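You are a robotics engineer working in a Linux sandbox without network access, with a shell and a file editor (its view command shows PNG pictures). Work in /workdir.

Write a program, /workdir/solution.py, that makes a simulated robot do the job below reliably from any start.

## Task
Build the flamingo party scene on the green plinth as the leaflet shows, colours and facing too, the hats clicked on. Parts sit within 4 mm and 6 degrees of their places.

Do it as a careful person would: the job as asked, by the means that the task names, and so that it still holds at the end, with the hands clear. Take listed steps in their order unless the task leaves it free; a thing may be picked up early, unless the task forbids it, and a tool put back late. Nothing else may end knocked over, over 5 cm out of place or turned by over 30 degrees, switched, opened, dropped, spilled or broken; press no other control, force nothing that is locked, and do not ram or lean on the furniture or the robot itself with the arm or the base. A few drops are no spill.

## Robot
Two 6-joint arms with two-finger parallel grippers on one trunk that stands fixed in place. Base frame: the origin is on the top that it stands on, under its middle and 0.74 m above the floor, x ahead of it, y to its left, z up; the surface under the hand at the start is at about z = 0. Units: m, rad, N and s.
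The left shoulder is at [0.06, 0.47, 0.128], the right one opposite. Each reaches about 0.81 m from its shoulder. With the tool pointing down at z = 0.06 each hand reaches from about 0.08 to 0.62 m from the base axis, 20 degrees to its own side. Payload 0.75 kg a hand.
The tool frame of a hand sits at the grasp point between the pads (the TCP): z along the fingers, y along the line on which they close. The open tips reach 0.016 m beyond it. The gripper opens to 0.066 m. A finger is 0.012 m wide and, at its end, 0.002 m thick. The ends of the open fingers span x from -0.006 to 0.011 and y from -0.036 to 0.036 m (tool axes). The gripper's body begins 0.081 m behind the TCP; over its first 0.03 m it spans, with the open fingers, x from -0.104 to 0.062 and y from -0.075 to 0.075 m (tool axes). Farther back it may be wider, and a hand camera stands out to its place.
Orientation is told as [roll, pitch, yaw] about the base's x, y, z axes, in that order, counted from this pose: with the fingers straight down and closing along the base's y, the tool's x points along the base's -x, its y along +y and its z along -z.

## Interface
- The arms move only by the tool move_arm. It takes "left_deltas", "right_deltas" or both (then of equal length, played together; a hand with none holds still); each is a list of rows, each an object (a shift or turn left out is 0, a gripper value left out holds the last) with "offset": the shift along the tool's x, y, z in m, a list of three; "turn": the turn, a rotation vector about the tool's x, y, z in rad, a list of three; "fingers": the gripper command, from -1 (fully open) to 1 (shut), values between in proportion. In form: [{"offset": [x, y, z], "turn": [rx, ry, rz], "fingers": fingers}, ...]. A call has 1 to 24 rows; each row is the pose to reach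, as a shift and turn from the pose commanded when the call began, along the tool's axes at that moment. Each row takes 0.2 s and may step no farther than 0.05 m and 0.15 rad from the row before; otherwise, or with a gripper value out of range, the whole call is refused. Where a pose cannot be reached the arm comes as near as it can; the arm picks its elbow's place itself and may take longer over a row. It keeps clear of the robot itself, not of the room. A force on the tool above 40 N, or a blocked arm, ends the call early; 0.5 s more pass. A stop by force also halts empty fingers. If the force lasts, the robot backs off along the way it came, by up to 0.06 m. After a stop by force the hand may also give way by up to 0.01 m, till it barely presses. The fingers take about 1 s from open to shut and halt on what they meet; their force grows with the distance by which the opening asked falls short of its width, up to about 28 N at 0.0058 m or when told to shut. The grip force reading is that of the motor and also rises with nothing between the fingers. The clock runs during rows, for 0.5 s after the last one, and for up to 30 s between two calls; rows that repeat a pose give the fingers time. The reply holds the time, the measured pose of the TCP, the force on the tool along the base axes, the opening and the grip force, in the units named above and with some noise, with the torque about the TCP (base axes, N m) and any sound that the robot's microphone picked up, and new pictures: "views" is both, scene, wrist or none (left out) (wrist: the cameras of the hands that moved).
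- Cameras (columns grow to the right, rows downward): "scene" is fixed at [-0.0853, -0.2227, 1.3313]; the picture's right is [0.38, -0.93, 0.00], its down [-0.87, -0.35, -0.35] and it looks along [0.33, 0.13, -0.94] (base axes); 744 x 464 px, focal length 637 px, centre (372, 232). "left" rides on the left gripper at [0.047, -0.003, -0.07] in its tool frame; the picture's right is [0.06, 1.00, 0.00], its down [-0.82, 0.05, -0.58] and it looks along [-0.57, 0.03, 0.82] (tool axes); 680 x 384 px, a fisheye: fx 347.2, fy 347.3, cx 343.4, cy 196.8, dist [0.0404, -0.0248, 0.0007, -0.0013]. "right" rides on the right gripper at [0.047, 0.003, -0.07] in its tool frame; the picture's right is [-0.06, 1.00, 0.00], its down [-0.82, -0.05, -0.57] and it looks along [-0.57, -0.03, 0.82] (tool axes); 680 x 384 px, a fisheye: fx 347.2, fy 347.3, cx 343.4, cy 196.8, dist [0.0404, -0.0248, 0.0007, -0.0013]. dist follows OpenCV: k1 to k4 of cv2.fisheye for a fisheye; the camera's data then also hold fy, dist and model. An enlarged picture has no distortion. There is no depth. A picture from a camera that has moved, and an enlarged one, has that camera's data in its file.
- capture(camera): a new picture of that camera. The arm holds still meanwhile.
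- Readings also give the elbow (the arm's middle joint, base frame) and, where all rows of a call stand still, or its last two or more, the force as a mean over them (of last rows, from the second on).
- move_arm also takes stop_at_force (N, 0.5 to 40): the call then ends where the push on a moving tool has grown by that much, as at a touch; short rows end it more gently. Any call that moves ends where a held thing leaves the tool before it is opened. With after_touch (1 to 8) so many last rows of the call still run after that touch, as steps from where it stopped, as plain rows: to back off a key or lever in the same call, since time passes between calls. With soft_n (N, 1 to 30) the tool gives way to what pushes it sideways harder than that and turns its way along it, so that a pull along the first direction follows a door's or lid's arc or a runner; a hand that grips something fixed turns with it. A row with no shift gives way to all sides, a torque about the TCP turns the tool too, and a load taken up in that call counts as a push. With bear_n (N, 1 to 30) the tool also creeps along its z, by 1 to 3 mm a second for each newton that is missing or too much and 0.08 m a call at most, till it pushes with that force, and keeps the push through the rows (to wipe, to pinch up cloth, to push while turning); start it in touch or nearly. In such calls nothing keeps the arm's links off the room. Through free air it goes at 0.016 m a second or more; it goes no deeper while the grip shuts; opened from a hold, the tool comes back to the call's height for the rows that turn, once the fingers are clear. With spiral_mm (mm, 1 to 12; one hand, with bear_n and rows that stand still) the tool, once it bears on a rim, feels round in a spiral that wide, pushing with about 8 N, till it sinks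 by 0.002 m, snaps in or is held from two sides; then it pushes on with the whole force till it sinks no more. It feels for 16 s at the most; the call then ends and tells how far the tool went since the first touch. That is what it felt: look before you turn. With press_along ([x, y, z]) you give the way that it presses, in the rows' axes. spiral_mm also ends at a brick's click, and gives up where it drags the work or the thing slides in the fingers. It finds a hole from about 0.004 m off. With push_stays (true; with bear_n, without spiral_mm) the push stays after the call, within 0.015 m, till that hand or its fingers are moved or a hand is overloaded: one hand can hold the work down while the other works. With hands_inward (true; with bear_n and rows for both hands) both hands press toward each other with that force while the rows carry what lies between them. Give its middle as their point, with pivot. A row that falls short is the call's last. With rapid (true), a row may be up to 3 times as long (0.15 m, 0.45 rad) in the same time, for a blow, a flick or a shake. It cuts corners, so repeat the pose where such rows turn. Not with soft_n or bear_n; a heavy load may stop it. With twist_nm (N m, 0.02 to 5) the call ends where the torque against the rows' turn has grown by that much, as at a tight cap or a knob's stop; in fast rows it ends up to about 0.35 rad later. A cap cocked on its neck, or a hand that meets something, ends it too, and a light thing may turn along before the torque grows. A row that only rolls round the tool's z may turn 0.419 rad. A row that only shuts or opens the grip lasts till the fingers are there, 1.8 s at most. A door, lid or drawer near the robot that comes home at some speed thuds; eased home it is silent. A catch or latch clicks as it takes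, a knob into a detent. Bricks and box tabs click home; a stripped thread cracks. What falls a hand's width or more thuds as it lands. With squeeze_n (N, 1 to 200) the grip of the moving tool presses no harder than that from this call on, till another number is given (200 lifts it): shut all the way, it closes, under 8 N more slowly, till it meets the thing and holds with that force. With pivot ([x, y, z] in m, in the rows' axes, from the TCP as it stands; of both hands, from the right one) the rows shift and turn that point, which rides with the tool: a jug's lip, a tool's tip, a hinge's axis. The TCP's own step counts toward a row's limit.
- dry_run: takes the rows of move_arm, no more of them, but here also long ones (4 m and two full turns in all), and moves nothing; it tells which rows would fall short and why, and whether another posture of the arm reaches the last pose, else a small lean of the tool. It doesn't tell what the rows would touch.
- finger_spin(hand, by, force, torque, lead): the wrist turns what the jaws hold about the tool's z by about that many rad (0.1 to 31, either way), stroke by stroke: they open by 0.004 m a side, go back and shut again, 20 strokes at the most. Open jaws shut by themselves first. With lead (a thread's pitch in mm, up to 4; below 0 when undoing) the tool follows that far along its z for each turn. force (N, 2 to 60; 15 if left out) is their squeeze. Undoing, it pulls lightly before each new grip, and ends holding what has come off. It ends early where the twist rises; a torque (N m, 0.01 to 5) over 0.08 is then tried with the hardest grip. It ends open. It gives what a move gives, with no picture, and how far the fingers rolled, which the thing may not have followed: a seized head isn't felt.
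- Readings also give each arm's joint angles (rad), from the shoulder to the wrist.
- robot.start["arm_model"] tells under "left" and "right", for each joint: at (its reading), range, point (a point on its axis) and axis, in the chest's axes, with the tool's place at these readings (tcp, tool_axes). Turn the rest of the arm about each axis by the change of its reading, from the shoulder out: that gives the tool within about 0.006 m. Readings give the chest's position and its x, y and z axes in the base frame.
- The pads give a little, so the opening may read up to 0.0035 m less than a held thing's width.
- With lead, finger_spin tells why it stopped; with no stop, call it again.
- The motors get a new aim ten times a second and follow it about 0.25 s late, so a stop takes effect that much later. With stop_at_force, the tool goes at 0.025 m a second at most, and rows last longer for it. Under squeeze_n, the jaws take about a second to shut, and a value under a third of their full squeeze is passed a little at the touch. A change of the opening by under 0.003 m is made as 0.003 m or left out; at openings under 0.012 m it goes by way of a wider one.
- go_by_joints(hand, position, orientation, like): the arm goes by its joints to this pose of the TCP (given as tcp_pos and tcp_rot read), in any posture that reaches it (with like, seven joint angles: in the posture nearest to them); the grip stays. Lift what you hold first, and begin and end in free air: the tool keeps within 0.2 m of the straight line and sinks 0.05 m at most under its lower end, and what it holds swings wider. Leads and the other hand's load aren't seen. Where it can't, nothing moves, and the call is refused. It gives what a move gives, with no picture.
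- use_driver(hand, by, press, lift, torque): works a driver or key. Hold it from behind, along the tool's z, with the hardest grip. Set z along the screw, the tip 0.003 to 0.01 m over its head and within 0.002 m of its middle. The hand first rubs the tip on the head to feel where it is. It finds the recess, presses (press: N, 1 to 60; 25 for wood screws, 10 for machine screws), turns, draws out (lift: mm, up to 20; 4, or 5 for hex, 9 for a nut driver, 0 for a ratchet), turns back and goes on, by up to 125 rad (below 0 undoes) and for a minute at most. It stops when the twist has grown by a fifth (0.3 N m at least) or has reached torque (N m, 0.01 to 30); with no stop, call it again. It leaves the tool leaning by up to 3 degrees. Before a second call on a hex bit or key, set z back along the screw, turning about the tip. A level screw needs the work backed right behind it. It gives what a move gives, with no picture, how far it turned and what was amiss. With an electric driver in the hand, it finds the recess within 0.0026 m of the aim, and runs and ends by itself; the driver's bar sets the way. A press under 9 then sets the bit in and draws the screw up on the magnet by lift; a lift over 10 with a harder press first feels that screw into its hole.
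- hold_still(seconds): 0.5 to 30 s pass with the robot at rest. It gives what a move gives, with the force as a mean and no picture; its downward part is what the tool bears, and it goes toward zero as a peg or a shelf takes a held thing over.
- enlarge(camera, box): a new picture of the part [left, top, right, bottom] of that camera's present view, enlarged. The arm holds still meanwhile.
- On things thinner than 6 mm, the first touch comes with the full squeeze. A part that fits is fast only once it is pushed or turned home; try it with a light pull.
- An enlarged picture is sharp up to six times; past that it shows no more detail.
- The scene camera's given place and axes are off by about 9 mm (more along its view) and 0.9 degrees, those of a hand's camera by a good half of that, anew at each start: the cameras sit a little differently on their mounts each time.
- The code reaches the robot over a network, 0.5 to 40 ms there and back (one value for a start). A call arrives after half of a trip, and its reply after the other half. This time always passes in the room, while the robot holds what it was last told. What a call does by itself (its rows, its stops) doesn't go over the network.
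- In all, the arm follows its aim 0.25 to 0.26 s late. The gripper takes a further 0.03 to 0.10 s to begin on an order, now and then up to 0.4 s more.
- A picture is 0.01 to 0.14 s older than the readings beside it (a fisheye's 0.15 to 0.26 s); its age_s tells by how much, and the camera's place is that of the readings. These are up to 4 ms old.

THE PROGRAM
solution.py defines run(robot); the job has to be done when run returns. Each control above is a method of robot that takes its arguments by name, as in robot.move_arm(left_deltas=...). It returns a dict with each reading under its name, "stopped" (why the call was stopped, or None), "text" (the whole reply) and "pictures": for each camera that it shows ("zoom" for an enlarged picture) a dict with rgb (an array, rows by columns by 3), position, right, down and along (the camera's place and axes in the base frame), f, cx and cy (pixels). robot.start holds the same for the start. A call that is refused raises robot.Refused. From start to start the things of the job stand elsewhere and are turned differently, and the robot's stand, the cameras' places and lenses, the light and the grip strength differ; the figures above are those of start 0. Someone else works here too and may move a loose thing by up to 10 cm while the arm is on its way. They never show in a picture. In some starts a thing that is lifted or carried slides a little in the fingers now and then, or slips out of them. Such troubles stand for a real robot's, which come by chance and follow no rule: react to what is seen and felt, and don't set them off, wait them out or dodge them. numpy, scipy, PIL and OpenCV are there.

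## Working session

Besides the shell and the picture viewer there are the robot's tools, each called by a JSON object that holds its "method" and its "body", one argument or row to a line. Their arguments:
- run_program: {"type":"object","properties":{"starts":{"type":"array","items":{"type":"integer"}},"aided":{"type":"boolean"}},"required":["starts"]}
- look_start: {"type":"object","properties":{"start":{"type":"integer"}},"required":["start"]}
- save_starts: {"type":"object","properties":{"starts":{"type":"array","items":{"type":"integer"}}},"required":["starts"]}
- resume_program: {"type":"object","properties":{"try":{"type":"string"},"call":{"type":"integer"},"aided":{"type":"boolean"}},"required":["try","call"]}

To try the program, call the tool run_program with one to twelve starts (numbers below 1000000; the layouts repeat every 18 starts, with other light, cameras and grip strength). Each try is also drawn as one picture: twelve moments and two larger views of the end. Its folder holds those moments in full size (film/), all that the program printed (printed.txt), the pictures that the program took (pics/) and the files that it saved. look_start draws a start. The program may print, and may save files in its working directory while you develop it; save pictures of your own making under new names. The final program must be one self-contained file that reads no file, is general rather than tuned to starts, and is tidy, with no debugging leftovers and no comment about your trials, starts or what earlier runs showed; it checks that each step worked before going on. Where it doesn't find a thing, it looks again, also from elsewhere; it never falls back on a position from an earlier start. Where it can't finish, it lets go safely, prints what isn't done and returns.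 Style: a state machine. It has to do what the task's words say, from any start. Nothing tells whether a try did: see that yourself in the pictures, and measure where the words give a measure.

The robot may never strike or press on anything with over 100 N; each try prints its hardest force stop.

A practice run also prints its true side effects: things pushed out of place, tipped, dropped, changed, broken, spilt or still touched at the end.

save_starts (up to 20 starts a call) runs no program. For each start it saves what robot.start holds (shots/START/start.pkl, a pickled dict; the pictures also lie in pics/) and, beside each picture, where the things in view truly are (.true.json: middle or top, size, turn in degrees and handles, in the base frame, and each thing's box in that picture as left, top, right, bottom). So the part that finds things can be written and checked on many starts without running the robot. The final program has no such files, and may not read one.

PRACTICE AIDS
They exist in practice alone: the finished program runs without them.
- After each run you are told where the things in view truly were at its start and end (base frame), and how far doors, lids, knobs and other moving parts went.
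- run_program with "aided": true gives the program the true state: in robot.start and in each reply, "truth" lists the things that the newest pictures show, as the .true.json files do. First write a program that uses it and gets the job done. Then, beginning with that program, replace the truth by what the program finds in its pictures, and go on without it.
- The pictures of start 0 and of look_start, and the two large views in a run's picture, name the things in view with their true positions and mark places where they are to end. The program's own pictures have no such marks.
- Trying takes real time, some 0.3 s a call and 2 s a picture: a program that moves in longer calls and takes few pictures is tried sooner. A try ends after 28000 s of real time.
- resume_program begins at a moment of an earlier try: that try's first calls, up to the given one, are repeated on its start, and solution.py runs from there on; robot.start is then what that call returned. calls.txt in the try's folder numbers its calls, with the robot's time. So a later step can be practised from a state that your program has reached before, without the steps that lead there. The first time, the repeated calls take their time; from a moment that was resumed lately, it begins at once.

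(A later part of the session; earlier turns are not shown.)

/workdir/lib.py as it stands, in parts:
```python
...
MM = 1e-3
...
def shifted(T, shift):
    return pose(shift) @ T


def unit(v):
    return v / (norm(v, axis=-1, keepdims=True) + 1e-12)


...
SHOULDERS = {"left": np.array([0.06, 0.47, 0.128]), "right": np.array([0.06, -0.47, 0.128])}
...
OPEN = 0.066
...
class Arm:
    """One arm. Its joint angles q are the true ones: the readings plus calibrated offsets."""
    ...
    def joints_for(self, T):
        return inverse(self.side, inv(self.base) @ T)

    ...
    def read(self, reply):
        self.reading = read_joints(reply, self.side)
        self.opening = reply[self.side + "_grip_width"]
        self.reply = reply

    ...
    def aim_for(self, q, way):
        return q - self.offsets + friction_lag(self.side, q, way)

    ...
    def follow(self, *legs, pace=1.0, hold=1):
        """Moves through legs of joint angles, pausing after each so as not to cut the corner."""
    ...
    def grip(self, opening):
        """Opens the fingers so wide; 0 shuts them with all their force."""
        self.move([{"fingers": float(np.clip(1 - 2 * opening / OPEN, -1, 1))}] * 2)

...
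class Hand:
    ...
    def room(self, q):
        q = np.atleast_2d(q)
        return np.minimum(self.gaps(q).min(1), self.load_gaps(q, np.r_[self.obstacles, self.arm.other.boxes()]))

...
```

```bash
cd /workdir && ls runs/051_start139/pics; python3 - <<'E'
import cv2,glob,numpy as np
fs=sorted(glob.glob('runs/051_start139/pics/*zoom*.png'))
print(fs)
ims=[cv2.resize(cv2.imread(f)[::-1,::-1],(900,900)) for f in fs]
cv2.imwrite('viz/a.png',np.hstack(ims))
E
cat src/b_kinematics.py; sed -n 120,317p src/h_scene.py
```

```text
522_zoom.json
522_zoom.png
523_zoom.json
523_zoom.png
['runs/051_start139/pics/522_zoom.png', 'runs/051_start139/pics/523_zoom.png']
# -------------------------------------------------------------- kinematics
# Joints: waist, shoulder, elbow, forearm roll, wrist pitch, wrist roll.

SHOULDERS = {"left": np.array([0.06, 0.47, 0.128]), "right": np.array([0.06, -0.47, 0.128])}
UPPER_ARM, UPPER_BEND = np.hypot(0.3, 0.05955), np.arctan2(0.05955, 0.3)
FOREARM, HAND = 0.3, 0.1997
JOINTS_LOW = np.array([-2.9, -1.7, 0.45, -2.95, 0.25, -2.95])
JOINTS_HIGH = np.array([2.9, 1.16, 3.0, 2.95, 2.13, 2.95])
STIFFNESS = np.array([180, 220, 370, 59, 90, 10])      # N m per rad that a joint is off its aim
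SHOULDER = np.eye(6)[1]
FINGERS_DOWN = np.diag([-1.0, 1.0, -1.0])
OPEN = 0.066


def forward(side, q):
    """Elbow point, wrist point and tool pose for the joint angles."""
    q = np.moveaxis(np.asarray(q), -1, 0)
    waist = pose(SHOULDERS[side]) @ turn(2, q[0])
    elbow = waist @ turn(1, q[1] + UPPER_BEND) @ pose(UPPER_ARM * Z)
    wrist = elbow @ turn(1, q[2] - UPPER_BEND) @ pose(FOREARM * Z)
    tool = wrist @ turn(2, q[3]) @ turn(1, q[4]) @ turn(2, q[5]) @ pose(HAND * Z)
    return elbow[..., :3, 3], wrist[..., :3, 3], tool


def inverse(side, T):
    """Joint angles for the tool pose; out of reach, the elbow comes out beyond its limits."""
    w = T[..., :3, 3] - HAND * T[..., :3, 2] - SHOULDERS[side]
    waist = np.arctan2(w[..., 1], w[..., 0])
    cosine = (np.sum(w * w, -1) - UPPER_ARM ** 2 - FOREARM ** 2) / (2 * UPPER_ARM * FOREARM)
    bend = np.arccos(np.clip(cosine, -1, 1))
    lean = (np.arctan2(np.hypot(w[..., 0], w[..., 1]), w[..., 2])
            - np.arctan2(FOREARM * np.sin(bend), UPPER_ARM + FOREARM * np.cos(bend)))
    M = turn(1, -lean - bend) @ turn(2, -waist) @ T
    return np.stack([waist, lean - UPPER_BEND, bend + UPPER_BEND,
                     np.arctan2(M[..., 1, 2], M[..., 0, 2]), np.arccos(np.clip(M[..., 2, 2], -1, 1)),
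                     np.arctan2(M[..., 2, 1], -M[..., 2, 0])], -1)


def joint_room(q):
    """How far the nearest joint limit is."""
    return np.minimum(q - JOINTS_LOW, JOINTS_HIGH - q).min(-1)


def friction_lag(side, q, way):
    """How far a joint's aim lies beyond it after a move forward (way 1) or back (-1); 0 gives the middle."""
    _, wrist, tool = forward(side, q)
    reach = norm((0.6 * wrist + 0.4 * tool[..., :3, 3] - SHOULDERS[side])[..., :2], axis=-1)
    forth = (np.array([3.0, 6.0, 1.2, 4.5, 3.0, 4.5]) - np.multiply.outer(reach, 21 * SHOULDER)) / 1000
    back = -(np.array([3.0, 1.3, 13.5, 3.2, 4.2, 4.2]) + np.multiply.outer(reach, 86 * SHOULDER)) / 1000
    return (forth + back) / 2 + way * (forth - back) / 2


def rates(function, q):
    """How the function's values change with each joint."""
    values = function(q + 1e-6 * np.eye(7, 6, -1))
    return (values[1:] - values[0]).T / 1e-6


def read_joints(reply, side):
    """The joint angles, sharpened by the TCP's position, which is read more finely."""
    q = np.delete(reply[side + "_joint angles"], 2) * ([-1, 1, 1, -1, 1, -1] if side == "left" else 1)
    miss = reply[side + "_tcp_pos"] - forward(side, q)[2][:3, 3]
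    return q + np.linalg.pinv(rates(lambda angles: forward(side, angles)[2][:, :3, 3], q), 0.02) @ miss


# One finger, slice by slice: distance behind the TCP, its two edges along x, thickness (mm).
FINGER = np.array([[-16, -2.5, 8.5, 2], [0, -12, 12, 8], [22, -26, 17, 16], [33, -34, 25, 20],
                   [46, -34, 25, 25], [78, -34, 24, 25]]) * MM
# The rest of the hand as boxes in the tool frame: centre, half sizes, rounding (mm).
HAND_BODY = np.array([[-7, 0, -92, 29, 76, 14, 0], [47, 0, -81, 8, 8, 8, 8],
                      [-84, 0, -117, 24, 20, 16, 8], [-35, 0, -125, 30, 20, 15, 0],
                      [0, 0, -170, 0, 0, 40, 42]]) * MM
FINGER_BALLS = 66       # so many of the hand's balls, the first ones, are the fingers


def finger_slice(behind):
    return [np.interp(behind, FINGER[:, 0], FINGER[:, k]) for k in (1, 2, 3)]


@functools.cache
def hand_balls(opening):
    """Balls (x, y, z, radius) in the tool frame that stand for the hand, with more to spare farther back."""
    balls = []
    for behind in np.array([-15, -12, -8, -3, 3, 10, 18, 27, 38, 52, 68]) * MM:
        low, high, thickness = finger_slice(behind)
        r = thickness / 2 + 0.025 * (behind + 0.015)
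        for x, sign in itertools.product(np.linspace(low + thickness / 2, high - thickness / 2, 3), (-1, 1)):
            balls.append((x, sign * (opening / 2 + r), -behind, r))
    body = [(x, y, -91, 21) for x in (-22, 10) for y in np.linspace(-62, 62, 7)]
    body += [(47, 0, -81, 23)] + [(x, y, z, 23) for x, z in ((-98, -110), (-72, -126), (-76, -112)) for y in (-14, 14)]
    body += [(-45, 0, -120, 32), (0, 0, -135, 46), (0, 0, -170, 48), (0, 0, -205, 48)]
    return np.r_[balls, np.array(body) * MM]


def finger_boxes(opening):
    """The fingers as obstacles, in the tool frame."""
    boxes, ends = [], np.array([-16, -8, 0, 10, 22, 46, 78]) * MM
    for (a, b), sign in itertools.product(zip(ends, ends[1:]), (-1, 1)):
        low, high, thickness = finger_slice(0.3 * a + 0.7 * b)
        centre = ((low + high) / 2, sign * (opening + thickness) / 2, -(a + b) / 2)
        boxes.append(box(pose(centre), ((high - low) / 2, thickness / 2, (b - a) / 2)))
    return np.vstack(boxes)


def hand_boxes(opening):
    return np.vstack([finger_boxes(opening)] + [box(pose(row[:3]), row[3:6], row[6]) for row in HAND_BODY])


        return np.vstack([np.zeros((0, 16))] + [moved(part.T, part.shape.boxes) for part in self.parts
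                                                if part.T is not None and part not in without])

    def obstacles(self, *without):
        return np.r_[self.furniture, self.things(*without)]

    def mouth(self, part):
        return (part.bearer.T if part.bearer else self.plinth) @ part.seat

    def goal(self, part):
        return self.mouth(part) @ pose(-part.shape.depth * Z)

    def in_seat(self, part, T):
        """Whether a part at the pose T is down in its seat, the right way round. A bearer may have swayed."""
        off = inv(self.goal(part)) @ T
        return bool(norm(off[:2, 3]) < (10 if part.bearer else 4) * MM and abs(off[2, 3]) < 3 * MM
                    and off[2, 2] > np.cos(9 * DEG) and (part.shape.turns != 1 or off[0, 0] > 0.9))

    def sits_right(self, part, T):
        """The same, and that a top-heavy part doesn't lean too far, and a hat is clicked on an upright bearer."""
        upright = (self.goal(part.bearer) if part.bearer else self.plinth) @ part.seat
        aside = norm(apply(inv(upright) @ T, part.shape.height / 2 * Z)[0, :2])
        if part.bearer:
            return self.in_seat(part, T) and part.clicked and aside < 3 * MM
        return self.in_seat(part, T) and (aside < 3.75 * MM or not part.shape.top_heavy)

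    def grounded(self, part):
        """The part's pose, lifted out of the floor where it was seen a little too low."""
        sunk = -gaps(self.floors, apply(part.T, part.shape.corners)).min()
        return shifted(part.T, sunk * Z) if 0 < sunk < 4 * MM else part.T

    def could_rest(self, shape, poses, leeway):
        """Whether a part at each pose would touch something below without lying in it."""
        balls = apply(poses, shape.balls[:, :3])
        clear = gaps(self.floors, balls, shape.balls[:, 3], 0.05)
        plugged = (poses[..., 2, 2] > 0.97) & (np.abs(poses[..., 2, 3] - 14 * MM) < 8 * MM + leeway)
        return plugged | ((clear.min(-1) > -leeway) & (clear.min(-1) < leeway + 0.012))

    def try_pose(self, part, T, views):
        """The pose near T in which the part looks most like the views, and how much it does."""
        heart = apply(T, part.shape.heart)[0]
        others = self.obstacles(part, *(p for p in self.parts if p.T is not None and norm(p.heart - heart) < 0.012))
        views = [view for view in views if view.sees(heart + 0.008 * unit(view.eye - heart), others)]
        views = sorted(views, key=lambda view: view.pixel_size(heart))[:7]
        if len(views) < 2:
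            return 0.0, T
        T = fit_outline(part, T, views, others, (7, 4, 3), (5 * MM, 0.07)).T
        fit = fit_outline(part, T, views, others, (2.5, 1.5))
        return likeness(part, fit.T, views, others) * fit.support, fit.T

    def try_poses(self, part, poses, views, leeway=4 * MM):
        """The best that comes of the likeliest few of the poses."""
        best = (0.0, None)
        scores = likeness(part, poses, views, self.floors) + 0.3 * (poses[:, 2, 2] > 0.99)
        for _ in range(4):
            if scores.max(initial=0) < max(0.55, best[0]):
                break
            first = poses[scores.argmax()]
            score, T = self.try_pose(part, first, views)
            if score > best[0] and self.could_rest(part.shape, T, leeway):
                best = score, T
            alike = [0, 2] if part.shape.turns == 1 else [2]
            scores[(np.sum(poses[:, :3, alike] * first[:3, alike], 1) > np.cos(20 * DEG)).all(1)
                   & (norm(poses[:, :3, 3] - first[:3, 3], axis=1) < 0.012 + part.shape.height * (len(alike) == 1))] = 0
        return best

    def try_at(self, part, spot, views):
        poses = resting_poses(part.shape, spot)
        views = sorted((view for view in views if view.covers(spot)), key=lambda view: view.pixel_size(spot))[:9]
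        best = self.try_poses(part, poses[self.could_rest(part.shape, poses, 7 * MM)], views)
        if part.handled and part.shape.turns == 1 and best[0] < 0.75:
            return self.try_tumbled(part, spot, views, best)
        return best

    def try_tumbled(self, part, spot, views, best):
        """A fallen flat part may lie any way, and a roundish one is easily fitted at a wrong turn."""
        trials = [best, self.try_poses(part, tumbled_poses(part, spot, views, self.floors), views, 15 * MM)]
        score, T = max(trials, key=lambda trial: trial[0])
        if 0.3 < score < 0.75:
            middle = pose(part.shape.height / 2 * Z)
            turned = T @ middle @ turn(0, np.arange(20, 360, 20) * DEG) @ inv(middle)
            trials += [self.try_pose(part, T, views) for T in turned]
        return max(trials, key=lambda trial: trial[0])

    def try_in_racks(self, part, views):
        """The backdrop has no telling colour: it is looked for standing anywhere in a rack."""
        poses = [np.zeros((0, 4, 4))]
        for rack, k in itertools.product(self.racks, (0, 1)):
            x, y = combinations(np.arange(-rack[12 + k], rack[12 + k], 0.005), np.arange(-0.02, 0.021, 0.005))
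            foot = pose((*rack[:2], RACK_TOP - part.shape.depth), rack[3:12].reshape(3, 3))
            poses.append(foot @ turn(2, k * np.pi / 2) @ pose(np.c_[x, y, 0 * x]))
        return self.try_poses(part, np.concatenate(poses), views)

    def find(self, parts, views):
        """Looks for the parts in the views. Those that aren't found are left without a pose."""
        before = {part: part.T for part in parts if part.T is not None}
        for part in parts:
            part.lose()
        for colour in sorted({part.colour for part in parts}, key=list(PAINTS).index):
            wanted = [part for part in parts if part.colour == colour]
            unlike = [part for part in self.parts if part.colour != colour]
            trials = [(*self.try_pose(part, before[part], views), part) for part in wanted if part in before]
            trials += [(*self.try_pose(part, self.goal(part), views), part) for part in wanted
                       if part.handled and (part.bearer is None or part.bearer.seated)]
            if colour == "pale":
                trials += [(*self.try_in_racks(part, views), part) for part in wanted]
            else:
                spots = [spot for spot in find_spots(colour, views, self.furniture)
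                         if gaps(self.things(*unlike), spot) > 3 * MM]
                trials += [(*self.try_at(part, spot, views), part) for part in wanted for spot in spots]
            for score, T, part in sorted(trials, key=lambda trial: -trial[0]):
                if score > 0 and part.T is None and gaps(self.things(*unlike), apply(T, part.shape.heart)) > 2 * MM:
                    if score > (0.22 if part in before and norm((T - before[part])[:3, 3]) < 6 * MM else 0.35):
                        part.T = self.tidied(part.shape, T, views)
                        log("found", str(part), float(score), 1000 * part.heart, part.T[:3, 2])
                    elif part.lost_at is None:
                        part.lost_at = apply(T, part.shape.heart)[0]

    def tidied(self, shape, T, views):
        """Of the poses with the same outline: a lying round part's level one, or the one that faces right."""
        if shape.turns == 0:
            return pose(T[:3, 3], frame(T[:3, 2], -Z if T[2, 2] < 0.95 else X))
        backwards = (shape.kind == "bunch" and T[:3, 0] @ self.plinth[:3, 0] < 0
                     or shape.kind == "backdrop" and not shows_text(T, views))
        return T @ turn(2, np.pi * backwards)

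    def move_plinth(self, plinth):
        for part in self.parts:
            if part.seated:
                part.T = plinth @ inv(self.plinth) @ part.T
        self.plinth = plinth

    def find_plinth(self, views):
        """Looks for a plinth that may have been moved. It is found if its rims show in two of the views."""
        before, openings = self.plinth, np.r_[SLOTS, np.c_[HOLES, np.full(HOLES.shape, HOLE_RADIUS)]]
        self.move_plinth(match_top(views, before, PLINTH_HALF, bit("green"), openings))
        found = self.register(views, 0.55) > 1
        if not found:
            self.move_plinth(before)
        return found

    def follow_stands(self, views):
        """Finds the racks and the mat anew. What stood on one of them has gone along with it."""
        loose, carried = [part for part in self.parts if part.T is not None and not part.seated], []
        for stands, paints in ((self.racks, ["wood"]), (self.mat, ["dark", "wood", "green"])):
            for stand in stands:
                top = shifted(box_pose(stand), stand[14] * Z)
                load = [part for part in loose if gaps(stand[None], part.heart * [1, 1, 0]) < 12 * MM]
                loose = [part for part in loose if part not in load]
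                found = match_top(views, top, stand[12:14], sum(map(bit, paints)))
                log("stand", paints[0], 1000 * top[:2, 3], 1000 * to_twist(inv(top) @ found), [str(part) for part in load])
                if found is not top:
                    move = found @ inv(top)
                    stand[:] = moved(move, stand[None])
                    self.studs = moved(move, self.studs) if stands is self.mat else self.studs
                    for part in load:
                        part.T = move @ part.T
                    carried += load
        for part in carried:
            score, T = self.try_pose(part, part.T, views)
            log("carried", str(part), float(score), 1000 * (apply(T, part.shape.heart)[0] - part.heart))
            if score > 0.35:
                part.T = T

    def register(self, views, share=0.3):
        """Follows the plinth's small shifts by its rims, and sets the views' poses by them.
        Tells in how many of the views that share of the rims was found, with some that run either way:
        the long ones alone would also fit a plinth that has slid along them."""
        things, cameras = self.things() + 1.5 * MM * np.eye(16)[15], {}
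        for view in views:
            rims = apply(self.plinth, RIMS)
            usable = view.sees(rims + 0.5 * MM * Z, things)
            if usable.sum() > 20:
                size = view.pixel_size(rims[usable]).mean()
                reaches = [int(np.clip(reach * MM / size, 2, 50)) for reach in (7, 3.5, 2, 1, 0.5)]
                T, _, found = fit_camera(view, inv(self.plinth) @ view.T, reaches, usable,
                                         np.repeat([3 * MM, 0.006], 3))
                either_way = np.sum(ONTO_TOP[found, :2] ** 2, 0) > 0.28 * np.sum(ONTO_TOP[usable, :2] ** 2, 0)
                if len(found) > max(16, share * usable.sum()) and either_way.all():
                    cameras[view] = T
        if cameras:
            drift = np.mean([to_twist(inv(self.plinth) @ view.T @ inv(T)) for view, T in cameras.items()], 0)
            self.move_plinth(self.plinth @ from_twist(drift * [1, 1, 0, 0, 0, 1]))
        for view, T in cameras.items():
            view.T, view.play = self.plinth @ T, 0.15 * MM
        return len(cameras)

    def register_on(self, bearer, views):
        """The same on a seated part: finds just how it stands, and sets the views' poses by it."""
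        fit = fit_outline(bearer, bearer.T, views, self.obstacles(bearer), (6, 4, 3, 1.5, 0.7))
        log("bearer", float(fit.support), 1000 * to_twist(inv(bearer.T) @ fit.T), 1000 * fit.shifts.ravel())
        if fit.support > 0.4:
            bearer.T = fit.T
            for view, shift in zip(views, fit.shifts):
                view.T, view.play = shifted(view.T, -shift), 0.15 * MM
        return len(views) * (fit.support > 0.4)
```

View /workdir/viz/a.png

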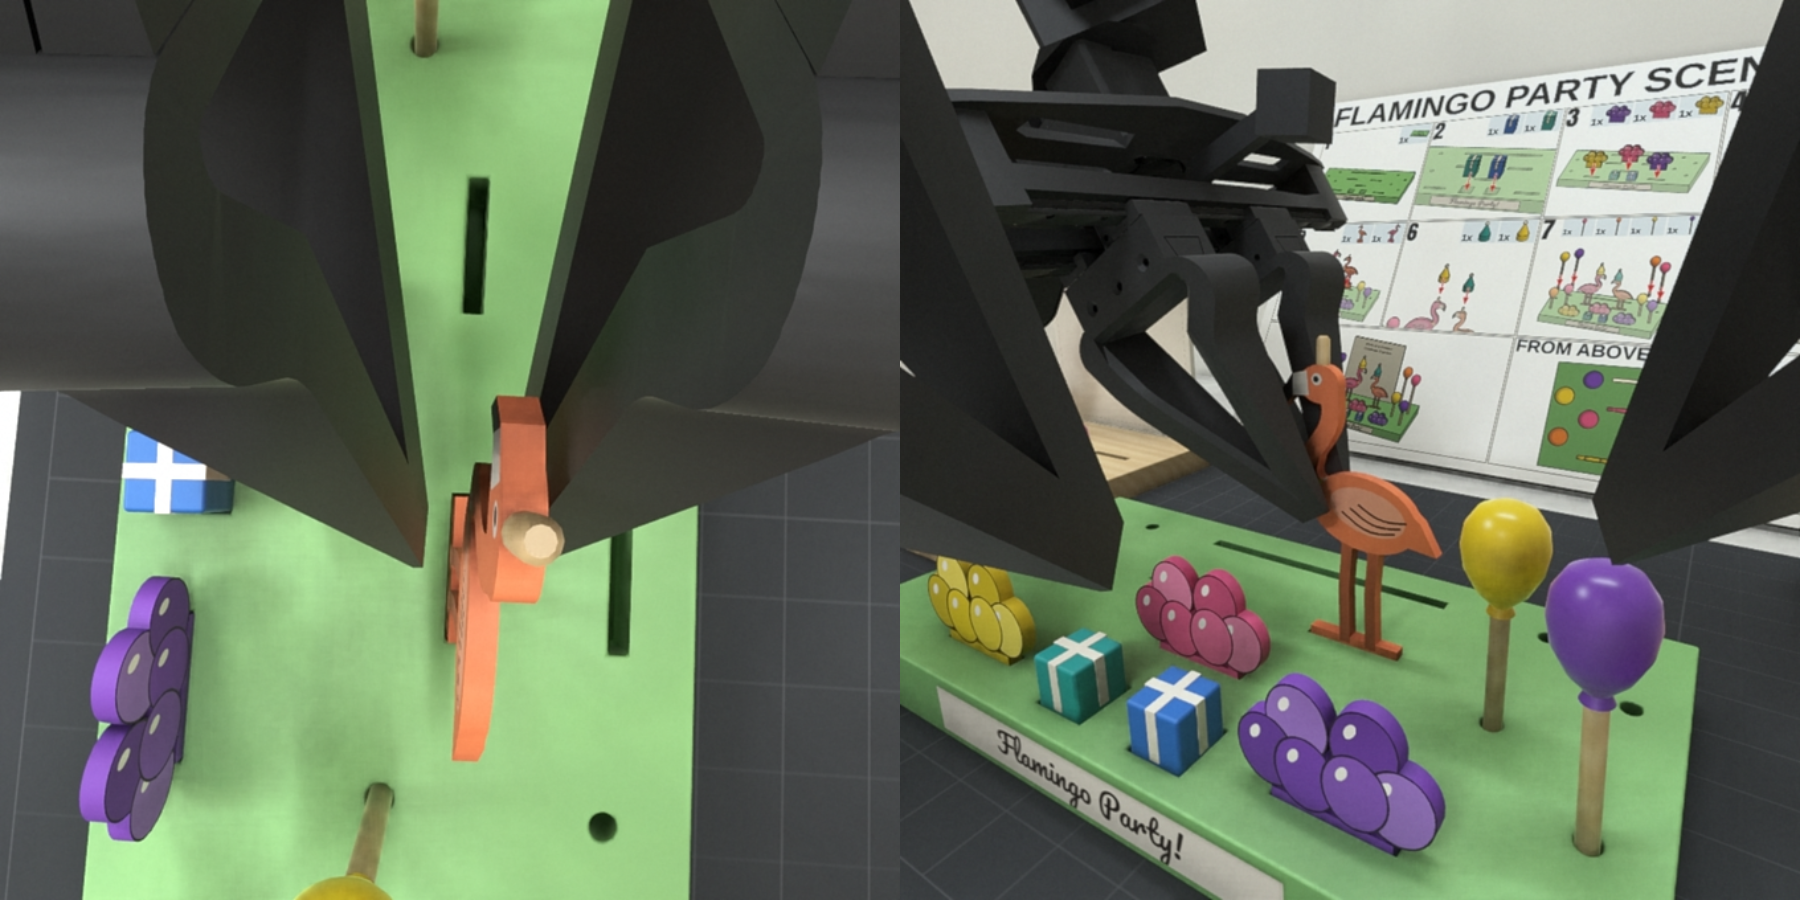

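```bash
cd /workdir; grep -h "inspect.*tall" runs/048_start*/dev.txt | awk '{print}' | cut -c1-140 | head -70; cat tz.py; cat build.py
```

```text
inspect purple tall balloon 0.775 [ -0.08   0.4    1.4   52.36   6.09 526.08]
inspect yellow tall balloon 0.824 [  -0.16    0.53    1.22   51.69  -44.41 1312.87]
inspect orange tall balloon 0.872 [ -0.25  -0.37   0.74  23.01  56.96 260.94]
inspect pink tall balloon 0.729 [  0.25   0.41   1.05  62.15   7.25 261.14]
inspect purple tall balloon 0.851 [-0.15  0.41  0.69 50.26 -5.73  9.07]
inspect yellow tall balloon 0.761 [   0.33   -0.14    0.98  -46.41  -26.66 -788.4 ]
inspect orange tall balloon 0.721 [ -0.21   0.45   0.98  60.34 -15.85 265.14]
inspect pink tall balloon 0.678 [  0.13  -0.32   0.88  -7.45 -58.26 262.06]
inspect purple tall balloon 0.784 [  -0.25   -0.33    0.49  -17.67  -45.13 -258.63]
inspect yellow tall balloon 0.878 [   0.18    0.35    0.54   16.74   42.42 1054.68]
inspect orange tall balloon 0.798 [ -0.42   0.08   0.99  -2.37  57.55 266.34]
inspect pink tall balloon 0.813 [ -0.43   0.59   0.88  -6.79 -50.93 266.53]
inspect purple tall balloon 0.0 [ -0.19  -0.18   0.32  25.07  34.2  515.84]
inspect yellow tall balloon 0.907 [   0.39    0.53    0.45  -24.28   44.89 -271.37]
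inspect orange tall balloon 0.913 [  0.78  -0.12   0.66 -14.33 -53.47 261.35]
inspect pink tall balloon 0.795 [  0.23   0.02   0.69  45.49 -11.33 525.9 ]
inspect purple tall balloon 0.734 [   0.33    0.34    0.96   55.97   -6.54 1049.88]
inspect yellow tall balloon 0.878 [  -0.58    0.42    1.1    88.06    4.72 1306.05]
inspect orange tall balloon 0.823 [ -0.05   0.23   0.96  57.97 -22.   263.02]
inspect pink tall balloon 0.876 [  0.24  -0.1    0.74  57.74   1.67 275.87]
inspect purple tall balloon 0.853 [   0.4     0.53    0.82   57.67   -5.55 1049.89]
inspect yellow tall balloon 0.818 [ -0.22   0.58   0.97  62.14  13.88 -11.32]
inspect orange tall balloon 0.862 [  0.1    0.26   1.    57.   -24.99 262.93]
inspect pink tall balloon 0.833 [  0.16   0.02   0.92  57.99   3.9  275.93]
inspect purple tall balloon 0.898 [ -0.09   0.33   0.81  53.06   3.59 525.48]
inspect yellow tall balloon 0.883 [ -0.12  -0.15   1.16 -46.98  47.24   1.16]
inspect orange tall balloon 0.886 [ -0.37   0.46   1.26  57.4  -21.39 257.93]
inspect pink tall balloon 0.833 [  0.33   0.03   1.16 -11.11 -63.08 261.46]
inspect purple tall balloon 0.904 [ -0.28   0.37   0.93  60.16  30.73 525.39]
inspect yellow tall balloon 0.84 [  0.1    0.04   1.03  -2.44 -46.22   5.14]
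inspect orange tall balloon 0.842 [  0.69   0.16   0.77  -6.09 -64.03 262.31]
inspect pink tall balloon 0.786 [  0.44  -0.06   0.98 -29.61 -42.85 526.24]
inspect purple tall balloon 0.767 [   0.57   -0.12    0.81   13.04  -58.31 -254.93]
inspect yellow tall balloon 0.789 [   0.72    0.46    0.92   32.49  -50.14 1048.93]
inspect orange tall balloon 0.755 [  0.38  -0.03   0.83  51.3  -30.67 268.  ]
inspect pink tall balloon 0.865 [ -0.04  -0.28   0.63  -3.05  53.06 267.95]
inspect purple tall balloon 0.817 [ -0.21   0.39   0.73  49.99  -0.53 526.13]
inspect yellow tall balloon 0.795 [   0.76    0.45    0.88   33.21  -42.05 1319.65]
inspect orange tall balloon 0.733 [  0.57   0.17   0.78  57.37  -8.24 268.91]
inspect pink tall balloon 0.908 [ -0.52  -0.48   0.83   2.33  62.8  267.07]
inspect purple tall balloon 0.9 [ -0.08   0.34   0.93  59.06  31.53 524.63]
inspect yellow tall balloon 0.9 [-0.07  0.37  0.88 47.85 45.81  2.05]
inspect orange tall balloon 0.875 [ -0.78   0.41   1.14  58.32  -9.15 267.17]
inspect pink tall balloon 0.865 [ -0.01   0.21   0.84  53.62 -18.   264.94]
inspect purple tall balloon 0.872 [  1.     0.08   0.7  -56.17 -37.21 522.01]
inspect yellow tall balloon 0.857 [   0.31    0.61    0.58   30.25  -46.99 1586.46]
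inspect orange tall balloon 0.906 [  0.94   0.01   0.65 -11.71 -61.63 254.92]
inspect pink tall balloon 0.884 [  0.19  -0.01   0.65  44.08 -13.37 525.2 ]
inspect purple tall balloon 0.904 [  0.     0.41   0.87  54.32  12.65 524.96]
inspect yellow tall balloon 0.846 [   0.29    0.57    1.09   28.74  -52.42 1581.82]
inspect orange tall balloon 0.787 [ -0.06   0.32   0.84  59.69 -12.06 263.51]
inspect pink tall balloon 0.788 [ -0.93   0.38   0.83  59.82   2.23 265.29]
"""tz.py RUN START [cols] [w]: all pictures after the survey, small -> viz/z_START.png"""
import sys,glob,os,cv2,numpy as np,json
run,s=map(int,sys.argv[1:3]);cols=int(sys.argv[3]) if len(sys.argv)>3 else 14;w=int(sys.argv[4]) if len(sys.argv)>4 else 140
d='/workdir/runs/%03d_start%d'%(run,s)
fs=sorted(glob.glob(d+'/pics/*.png'),key=lambda f:int(os.path.basename(f).split('_')[0]))
fs=fs[[i for i,f in enumerate(fs) if 'zoom' in f][0]:]
ims=[]
for f in fs:
    im=cv2.imread(f);j=json.load(open(f[:-4]+'.json'))
    if j['down'][2]>0: im=im[::-1,::-1]
    k=w/max(im.shape[:2]);im=cv2.resize(im,None,fx=k,fy=k,interpolation=cv2.INTER_AREA)[:w,:w]
    im=np.ascontiguousarray(np.pad(im,((0,w-im.shape[0]),(0,w-im.shape[1]),(0,0))));cv2.putText(im,os.path.basename(f).split('_')[0],(2,12),0,.45,(0,0,255),1);ims.append(im)
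while len(ims)%cols: ims.append(ims[0]*0)
cv2.imwrite('/workdir/viz/z_%d.png'%s,np.vstack([np.hstack(ims[i:i+cols]) for i in range(0,len(ims),cols)]))
import glob,sys,re
def lib(): return ''.join(open(f).read() for f in sorted(glob.glob('/workdir/src/*.py')))
if __name__=='__main__':
    open('/workdir/lib.py','w').write(lib())
    if len(sys.argv)>1:
        if sys.argv[1]=='final': text=re.sub(r'(?m)^ *log\(.*\n','',lib()).rstrip()+'\n'
        else: text=lib().rstrip()+'\n\n\n'+open('/workdir/rec.py').read()+'\n\n'+open(sys.argv[1]).read()
        open('/workdir/solution.py','w').write(text)
```

```bash
cd /workdir && cat exp/full.py; cat rec.py; cat sb.py | head -80; cat mk103.py
```

```text
RESUME=None
def main(robot):
    if RESUME: job,name=restore(RESUME,robot);state=getattr(job,name);[a.read(robot.start) for a in job.arms]
    else: job=Job(robot);state=job.survey
    while state:
        try: state=step(job,state,robot)
        except Setback as s:
            log('!! SETBACK',s);state=job.after(s)
        except (ValueError, IndexError, cv2.error) as e:
            log('!! SETBACK EXC',repr(e),traceback.format_exc());state=job.after(Setback(f"a reckoning failed: {e}"))
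        if job.setbacks>25 and state and not job.finishing: state=job.finish
    if job.scene: save((job,'choose',CALLS[0]),'s%04d_end.pkl'%CALLS[0]);log('END setbacks %.1f'%job.setbacks)
    job.report()
import pickle, time, traceback, copy, os
LOG=[];CALLS=[0]
def pack(o):
    o=dict(o)
    if 'pictures' in o: o['pictures']={c:{**p,'rgb':np.zeros(0)} for c,p in o['pictures'].items()}
    return o
class Rec:
    def __init__(s,r): s.r=r; s.start=r.start; s.Refused=r.Refused; s.tag=''
    def __getattr__(s,n):
        def f(**kw):
            CALLS[0]+=1
            o=getattr(s.r,n)(**kw); LOG.append((n,kw,pack(o),s.tag)); s.t=o.get('t',s.__dict__.get('t',0)); return o
        return f
def log(*a): print(*[round(x,3) if isinstance(x,float) else x for x in a],file=open('dev.txt','a'))
class Pk(pickle.Pickler):
    def persistent_id(s,o):
        if isinstance(o,Rec): return ('robot',)
        if isinstance(o,type) and globals().get(o.__name__) is o and o.__module__==Rec.__module__: return ('class',o.__name__)
    def reducer_override(s,o):
        if type(o).__module__==Rec.__module__ and not isinstance(o,type):
            d=dict(o.__dict__)
            if isinstance(o,View):
                d['lens']={**d['lens'],'rgb':cv2.imencode('.jpg',np.ascontiguousarray(d['lens']['rgb'],'u1'),[1,97])[1]};del d['rgb'],d['paints']
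            if isinstance(o,Arm): d['reply']=pack(d['reply']);d['lens']={**d['lens'],'rgb':np.zeros(d['lens']['rgb'].shape[:2]+(0,))}
            return object.__new__,(type(o),),d
        return NotImplemented
def save(o,f):
    with open(f,'wb') as h: Pk(h).dump(o)
def restore(f,robot):
    class U(pickle.Unpickler):
        def persistent_load(s,p): return robot if p[0]=='robot' else globals()[p[1]]
    job,name,calls=U(open(f,'rb')).load()
    for v in job.views: v.lens['rgb']=cv2.imdecode(v.lens['rgb'],1);v.develop()
    for p,n in zip(job.scene.parts,kit()): p.shape,p.seat,p.colour=n.shape,n.seat,n.colour
    CALLS[0]=calls
    return job,name
def step(job,state,robot):
    """runs one state, logging and saving"""
    robot.tag=state.__name__;t=time.process_time()
    if job.scene is not None: save((job,state.__name__,CALLS[0]),'s%04d_%s.pkl'%(CALLS[0],state.__name__))
    log('==',CALLS[0],state.__name__,job.part,'t=%.0f cpu=%.0f'%(robot.__dict__.get('t',0),t))
    return state()
def run(robot):
    np.set_printoptions(precision=2,suppress=True,linewidth=200)
    try: main(Rec(robot))
    except Exception: log(traceback.format_exc()); print(traceback.format_exc()[-600:])
    finally: pickle.dump(LOG,open('log.pkl','wb'))
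import sys,glob,re,collections
run=int(sys.argv[1])
for d in sorted(glob.glob('runs/%03d_start*'%run),key=lambda d:int(d.split('start')[1])):
    if len(sys.argv)>2 and d.split('start')[1] not in sys.argv[2:]: continue
    out=[];last=None
    for l in open(d+'/dev.txt'):
        if l.startswith('=='): last=l.split()
        if l.startswith('!!'):
            m=(last[2],re.sub(r'\(the readings.*|; the commanded.*','',l[11:].strip())[:110])
            if out and out[-1][1]==m: out[-1][2]+=1
            else: out.append([last[1],m,1])
    print('---',d)
    for c,m,n in out: print('  ',c,m[0],'|',m[1].replace('the ',''),'x%d'%n if n>1 else '')
from tools import *
d='/workdir/runs/039_start103/pics/'
start=pickle.load(open('shots/103/start.pkl','rb'))
class F:
    start=start;Refused=KeyError
job=Job(Rec(F()));A={a.side:a for a in job.arms}
def view(name,side):
    p=json.load(open(d+name+'.json'));p['rgb']=cv2.imread(d+name+'.png')[:,:,::-1];a=A[side]
    a.reading=inverse(side,camera_pose(p)@inv(a.given_mount));a.other.reading=rest_joints(a.other)-a.other.offsets
    return View(a,p)
names=[os.path.basename(f)[:-4] for f in sorted(glob.glob(d+'0*t.png'))][2:34]
V=[view(n,n.split('_')[1]) for n in names]
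S=job.scene=Scene(calibrate(job.arms,V),V);S.find(S.parts[13:],V);S.find_studs(V)
for p in S.parts[:13]: p.T=S.goal(p);p.seated=p.clicked=p.handled=True
p=job.part=S.parts[13];job.views=[view('591_zoom','right'),view('593_zoom','right')];S.find([p],job.views)
job.plan();a=job.grip.arm
a.aim=a.reading.copy()
send,grip,zoom=Arm.send,Arm.grip,Arm.zoom
def fsend(s,aims): s.aim=aims[-1]
Arm.send=fsend;Arm.grip=lambda s,o:setattr(s,'opening',o)
def fzoom(s,pts):
    print('planned pre-grasp',1000*s.tool_at(s.aim+s.offsets)[:3,3]);v=view('596_zoom','right');print('true',1000*s.tool[:3,3]);return v
Arm.zoom=fzoom
job.approach();a.follow(job.way,pace=.4,hold=2)
print('grasp pose',1000*a.tool_at(job.way[-1])[:3,3],'reading frame',1000*forward('right',job.way[-1]-a.offsets)[2][:3,3],'part',1000*p.T[:3,3],p.T[:3,2],1000*p.heart)
for b in job.arms: b.robot=job.arms[0].robot
save((job,'lift',545),'/workdir/job103.pkl')
```

```bash
cd /workdir
cat > exp/probe6.py <<'E'
WIDE=None;DIR=1
def main(robot):
    a=Arm(robot,'left');T=a.tool
    homeward = unit((SHOULDERS['left'] - T[:3, 3]) * [1, 1, 0])
    d=(Z, -T[:3, 2], unit(Z - T[:3, 2]), unit(Z + homeward))[DIR]
    if WIDE: robot.move_arm(left_deltas=[{'fingers':1-2*WIDE/OPEN}]*2)
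    v=T[:3,:3].T@d
    r=robot.move_arm(left_deltas=[{'offset':(v*0.008*k).tolist()} for k in range(10)])
    print(WIDE,DIR,d,r['t'],r['left_tcp_pos'],r['left_grip_width'],re.findall('heard.*',r['text']))
    r = robot.enlarge(camera='right', box=[150, 0, 534, 384])
    print([t for t in r.get('truth', []) if 'flamingo' in str(t)])
E
cat > exp/probe7.py <<'E'
def main(robot):
    print(robot.start['text'][:500])
E
python3 build.py exp/probe7.py
```

```text
(no output)
```

{"method": "resume_program", "body": {
  "try": "049_start139",
  "call": 470,
  "aided": true
}}

```text
start 139: the program ran to its end; ended at 827 s after 0 calls; force stops 0; side effects: none; picture: runs/052_start139/film.png
truly, at the start (base frame, m): flamingo figure middle [0.377, 0.23, 0.067], turned -90.0 degrees; flamingo figure middle [0.377, 0.15, 0.061], turned -90.0 degrees; balloon bunch middle [0.327, 0.23, 0.03], turned -90.0 degrees; balloon bunch middle [0.327, 0.15, 0.03], turned -90.0 degrees; balloon bunch middle [0.277, 0.19, 0.03], turned -90.0 degrees; backdrop middle [0.427, 0.19, 0.091], turned -90.0 degrees; tall balloon middle [0.377, -0.346, 0.065], turned -90.0 degrees; tall balloon middle [0.418, -0.224, 0.065], turned -90.0 degrees; short balloon middle [0.332, -0.305, 0.045], turned -90.0 degrees; short balloon middle [0.313, -0.289, 0.029], turned -162.0 degrees; tall balloon middle [0.416, -0.304, 0.065], turned -90.0 degrees; tall balloon middle [0.378, -0.264, 0.065], turned -90.0 degrees; short balloon middle [0.45, -0.174, 0.011], turned -111.0 degrees; short balloon middle [0.428, -0.121, 0.013], turned 28.0 degrees; toy present middle [0.243, -0.452, 0.014], turned 163.0 degrees; toy present middle [0.176, -0.073, 0.02], turned 19.0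 degrees
truly, at the end (base frame, m): flamingo figure middle [0.377, 0.23, 0.067], turned -90.0 degrees; flamingo figure middle [0.273, 0.01, 0.028], turned -9.0 degrees; balloon bunch middle [0.216, 0.018, 0.034], turned -91.0 degrees; balloon bunch middle [0.244, -0.044, 0.034], turned -90.0 degrees; balloon bunch middle [0.216, -0.107, 0.034], turned -91.0 degrees; backdrop middle [0.427, 0.19, 0.091], turned -90.0 degrees; tall balloon middle [0.375, -0.347, 0.065], turned -90.0 degrees; tall balloon middle [0.419, -0.222, 0.065], turned -90.0 degrees; short balloon middle [0.26, 0.039, 0.049], turned -45.0 degrees; short balloon middle [0.237, 0.064, 0.049], turned -51.0 degrees; tall balloon middle [0.415, -0.303, 0.065], turned -90.0 degrees; tall balloon middle [0.379, -0.263, 0.065], turned -90.0 degrees; short balloon middle [0.26, -0.127, 0.049], turned 79.0 degrees; short balloon middle [0.237, -0.153, 0.049], turned 88.0 degrees; toy present middle [0.216, -0.028, 0.026], turned -90.0 degrees; toy present middle [0.216, -0.062, 0.026], turned 2.0 degrees
t: 827.0
left_tcp_pos: [0.275, -0.0228, 0.1391]
left_tcp_rot: [0.03, 0.553, 1.618]
left_ft_force: [6.6, -12.1, -1.6]
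left_moment: [-0.23, -0.15, 0.1]
left_grip_width: 0.011
left_grasp_force: 0.1
left_joint angles: [1.061, 0.337, 0.0, 1.511, 0.361, 0.833, 2.487]
left_elbow: [0.1361, 0.3339, 0.3911]
right_tcp_pos: [0.1905, -0.1376, 0.1154]
right_tcp_rot: [0.033, -0.649, 0.451]
right_ft_force: [0.4, 3.1, -1.2]
right_moment: [-0.1, 0.0, -0.05]
right_grip_width: 0.066
right_grasp_force: 0.0
right_joi
```

```bash
cd /workdir && cat > exp/probe6.py <<'E'
WIDE=None;N=3
def main(robot):
    if WIDE: robot.move_arm(left_deltas=[{'fingers':1-2*WIDE/OPEN}]*2)
    for part in (N, 8-N):
        r=robot.move_arm(left_deltas=[{'offset':[0,0,-0.008*k]} for k in range(1,part+1)])
        print(WIDE,r['t'],r['left_tcp_pos'],r['left_tcp_rot'],r['left_grip_width'],re.findall('heard.*',r['text']))
        for side in ('left','right'):
            r = robot.enlarge(camera=side, box=[150, 0, 534, 384])
        print([t for t in r.get('truth', []) if 'flamingo' in str(t)])
E
python3 build.py exp/probe6.py
```

```text
(no output)
```

{"method": "resume_program", "body": {
  "try": "049_start139",
  "call": 469,
  "aided": true
}}

```text
start 139: the program ran to its end; ended at 827 s after 6 calls; force stops 0; side effects: none; picture: runs/053_start139/film.png
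truly, at the start (base frame, m): flamingo figure middle [0.377, 0.23, 0.067], turned -90.0 degrees; flamingo figure middle [0.377, 0.15, 0.061], turned -90.0 degrees; balloon bunch middle [0.327, 0.23, 0.03], turned -90.0 degrees; balloon bunch middle [0.327, 0.15, 0.03], turned -90.0 degrees; balloon bunch middle [0.277, 0.19, 0.03], turned -90.0 degrees; backdrop middle [0.427, 0.19, 0.091], turned -90.0 degrees; tall balloon middle [0.377, -0.346, 0.065], turned -90.0 degrees; tall balloon middle [0.418, -0.224, 0.065], turned -90.0 degrees; short balloon middle [0.332, -0.305, 0.045], turned -90.0 degrees; short balloon middle [0.313, -0.289, 0.029], turned -162.0 degrees; tall balloon middle [0.416, -0.304, 0.065], turned -90.0 degrees; tall balloon middle [0.378, -0.264, 0.065], turned -90.0 degrees; short balloon middle [0.45, -0.174, 0.011], turned -111.0 degrees; short balloon middle [0.428, -0.121, 0.013], turned 28.0 degrees; toy present middle [0.243, -0.452, 0.014], turned 163.0 degrees; toy present middle [0.176, -0.073, 0.02], turned 19.0 degrees
truly, at the end (base frame, m): flamingo figure middle [0.377, 0.23, 0.067], turned -90.0 degrees; flamingo figure middle [0.276, -0.079, 0.065], turned 90.0 degrees; balloon bunch middle [0.216, 0.018, 0.034], turned -91.0 degrees; balloon bunch middle [0.244, -0.044, 0.034], turned -90.0 degrees; balloon bunch middle [0.216, -0.107, 0.034], turned -91.0 degrees; backdrop middle [0.427, 0.19, 0.091], turned -90.0 degrees; tall balloon middle [0.375, -0.347, 0.065], turned -90.0 degrees; tall balloon middle [0.419, -0.222, 0.065], turned -90.0 degrees; short balloon middle [0.262, 0.037, 0.049], turned -46.0 degrees; short balloon middle [0.237, 0.064, 0.049], turned -51.0 degrees; tall balloon middle [0.415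, -0.303, 0.065], turned -90.0 degrees; tall balloon middle [0.379, -0.263, 0.065], turned -90.0 degrees; short balloon middle [0.26, -0.127, 0.049], turned 79.0 degrees; short balloon middle [0.237, -0.153, 0.049], turned 88.0 degrees; toy present middle [0.216, -0.028, 0.026], turned -90.0 degrees; toy present middle [0.216, -0.062, 0.026], turned 2.0 degrees
None 825.6 [0.2765, -0.0447, 0.0953] [0.042, 0.546, 1.63] 0.011 []
[{'name': 'flamingo figure', 'centre': [0.377, 0.23, 0.067], 'size': [0.058, 0.004, 0.118], 'yaw': -90.0, 'tilt': 0, 'foot_top_z': [0.008, 0.126]}, {'name': 'flamingo figure', 'centre': [0.276, -0.079, 0.065], 'size': [0.051, 0.004, 0.106], 'yaw': 90.0, 'tilt': 2, 'foot_top_z': [0.012, 0.118]}]
None 827.1 [0.2782, -0.0251, 0.131] [0.042, 0.55, 1.627] 0.011 []
[{'name': 'flamingo figure', 'centre': [0.377, 0.23, 0.067], 'size': [0.058, 0.004, 0.118], 'yaw': -90.0, 'tilt': 0, 'foot_top_z': [0.008, 0.126]}, {'name': 'flamingo figure', 'centre': [0.276, -0.079, 0.065], 'size': [0.051, 0.004, 0.106], 'yaw': 90.0, 'tilt': 2, 'foot_top_z': [0.012, 0.118]}]
```

```bash
cd /workdir && cat > exp/probe6.py <<'E'
WIDE=None;CUTS=[]
def main(robot):
    a=Arm(robot,'left');b=Arm(robot,'right');a.other=b;b.other=a
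    a.aim=a.aim_for(a.q,0)
    if WIDE: a.grip(WIDE)
    way=a.joints_for(shifted(a.tool,np.outer(np.linspace(0,1,9),[-1.9*MM,32.5*MM,55.7*MM])))
    for part in np.split(way,CUTS):
        a.follow(part,pace=0.5);r=a.reply
        print(WIDE,r['t'],r['left_tcp_pos'],r['left_tcp_rot'],r['left_grip_width'],re.findall('heard.*',r['text']))
        for side in ('left','right'):
            r = robot.enlarge(camera=side, box=[150, 0, 534, 384])
        print([t for t in r.get('truth', []) if 'flamingo' in str(t)][1:])
E
python3 build.py exp/probe6.py
```

```text
(no output)
```

{"method": "resume_program", "body": {
  "try": "049_start139",
  "call": 469,
  "aided": true
}}

```text
start 139: the program ran to its end; ended at 824 s after 0 calls; force stops 0; side effects: none; picture: runs/054_start139/film.png
truly, at the start (base frame, m): flamingo figure middle [0.377, 0.23, 0.067], turned -90.0 degrees; flamingo figure middle [0.377, 0.15, 0.061], turned -90.0 degrees; balloon bunch middle [0.327, 0.23, 0.03], turned -90.0 degrees; balloon bunch middle [0.327, 0.15, 0.03], turned -90.0 degrees; balloon bunch middle [0.277, 0.19, 0.03], turned -90.0 degrees; backdrop middle [0.427, 0.19, 0.091], turned -90.0 degrees; tall balloon middle [0.377, -0.346, 0.065], turned -90.0 degrees; tall balloon middle [0.418, -0.224, 0.065], turned -90.0 degrees; short balloon middle [0.332, -0.305, 0.045], turned -90.0 degrees; short balloon middle [0.313, -0.289, 0.029], turned -162.0 degrees; tall balloon middle [0.416, -0.304, 0.065], turned -90.0 degrees; tall balloon middle [0.378, -0.264, 0.065], turned -90.0 degrees; short balloon middle [0.45, -0.174, 0.011], turned -111.0 degrees; short balloon middle [0.428, -0.121, 0.013], turned 28.0 degrees; toy present middle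 [0.243, -0.452, 0.014], turned 163.0 degrees; toy present middle [0.176, -0.073, 0.02], turned 19.0 degrees
truly, at the end (base frame, m): flamingo figure middle [0.377, 0.23, 0.067], turned -90.0 degrees; flamingo figure middle [0.276, -0.079, 0.065], turned 90.0 degrees; balloon bunch middle [0.216, 0.018, 0.034], turned -91.0 degrees; balloon bunch middle [0.244, -0.044, 0.034], turned -90.0 degrees; balloon bunch middle [0.216, -0.107, 0.034], turned -91.0 degrees; backdrop middle [0.427, 0.19, 0.091], turned -90.0 degrees; tall balloon middle [0.375, -0.347, 0.065], turned -90.0 degrees; tall balloon middle [0.419, -0.222, 0.065], turned -90.0 degrees; short balloon middle [0.262, 0.037, 0.049], turned -46.0 degrees; short balloon middle [0.237, 0.064, 0.049], turned -51.0 degrees; tall balloon middle [0.415, -0.303, 0.065], turned -90.0 degrees; tall balloon middle [0.379, -0.263, 0.065], turned -90.0 degrees; short balloon middle [0.26, -0.127, 0.049], turned 79.0 degrees; short balloon middle [0.237, -0.153, 0.049], turned 88.0 degrees; toy present middle [0.216, -0.028, 0.026], turned -90.0 degrees; toy present middle [0.216, -0.062, 0.026], turned 2.0 degrees
Traceback (most recent call last):
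  File "solution.py", line 2450, in run
    try: main(Rec(robot))
         ~~~~^^^^^^^^^^^^
  File "solution.py", line 2457, in main
    a=Arm(robot,'left');b=Arm(robot,'right');a.other=b;b.other=a
  File "solution.py", line 432, in __init__
    self.lens = robot.start["pictures"][side]
                ~~~~~~~~~~~~~~~~~~~~~~~^^^^^^
KeyError: 'left'
```

```bash
cd /workdir && python3 - <<'E'
s=open('exp/probe6.py').read()
s=s.replace("    a=Arm(robot,'left')","    robot.start=dict(robot.start,pictures={c:robot.capture(camera=c)['pictures'][c] for c in ('left','right')})\n    a=Arm(robot,'left')")
open('exp/probe6.py','w').write(s)
E
python3 build.py exp/probe6.py
```

```text
(no output)
```

{"method": "resume_program", "body": {
  "try": "049_start139",
  "call": 469,
  "aided": true
}}

```text
start 139: the program ran to its end; ended at 827 s after 5 calls; force stops 0; side effects: none; picture: runs/055_start139/film.png
truly, at the start (base frame, m): flamingo figure middle [0.377, 0.23, 0.067], turned -90.0 degrees; flamingo figure middle [0.377, 0.15, 0.061], turned -90.0 degrees; balloon bunch middle [0.327, 0.23, 0.03], turned -90.0 degrees; balloon bunch middle [0.327, 0.15, 0.03], turned -90.0 degrees; balloon bunch middle [0.277, 0.19, 0.03], turned -90.0 degrees; backdrop middle [0.427, 0.19, 0.091], turned -90.0 degrees; tall balloon middle [0.377, -0.346, 0.065], turned -90.0 degrees; tall balloon middle [0.418, -0.224, 0.065], turned -90.0 degrees; short balloon middle [0.332, -0.305, 0.045], turned -90.0 degrees; short balloon middle [0.313, -0.289, 0.029], turned -162.0 degrees; tall balloon middle [0.416, -0.304, 0.065], turned -90.0 degrees; tall balloon middle [0.378, -0.264, 0.065], turned -90.0 degrees; short balloon middle [0.45, -0.174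, 0.011], turned -111.0 degrees; short balloon middle [0.428, -0.121, 0.013], turned 28.0 degrees; toy present middle [0.243, -0.452, 0.014], turned 163.0 degrees; toy present middle [0.176, -0.073, 0.02], turned 19.0 degrees
truly, at the end (base frame, m): flamingo figure middle [0.377, 0.23, 0.067], turned -90.0 degrees; flamingo figure middle [0.276, -0.079, 0.065], turned 90.0 degrees; balloon bunch middle [0.216, 0.018, 0.034], turned -91.0 degrees; balloon bunch middle [0.244, -0.044, 0.034], turned -90.0 degrees; balloon bunch middle [0.216, -0.107, 0.034], turned -91.0 degrees; backdrop middle [0.427, 0.19, 0.091], turned -90.0 degrees; tall balloon middle [0.375, -0.347, 0.065], turned -90.0 degrees; tall balloon middle [0.419, -0.222, 0.065], turned -90.0 degrees; short balloon middle [0.262, 0.037, 0.049], turned -46.0 degrees; short balloon middle [0.237, 0.064, 0.049], turned -51.0 degrees; tall balloon middle [0.415, -0.303, 0.065], turned -90.0 degrees; tall balloon middle [0.379, -0.263, 0.065], turned -90.0 degrees; short balloon middle [0.26, -0.127, 0.049], turned 79.0 degrees; short balloon middle [0.237, -0.153, 0.049], turned 88.0 degrees; toy present middle [0.216, -0.028, 0.026], turned -90.0 degrees; toy present middle [0.216, -0.062, 0.026], turned 2.0 degrees
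None 827.0 [0.2756, -0.0227, 0.1398] [0.035, 0.56, 1.63] 0.011 []
[{'name': 'flamingo figure', 'centre': [0.276, -0.079, 0.065], 'size': [0.051, 0.004, 0.106], 'yaw': 90.0, 'tilt': 3, 'foot_top_z': [0.012, 0.118]}]
```

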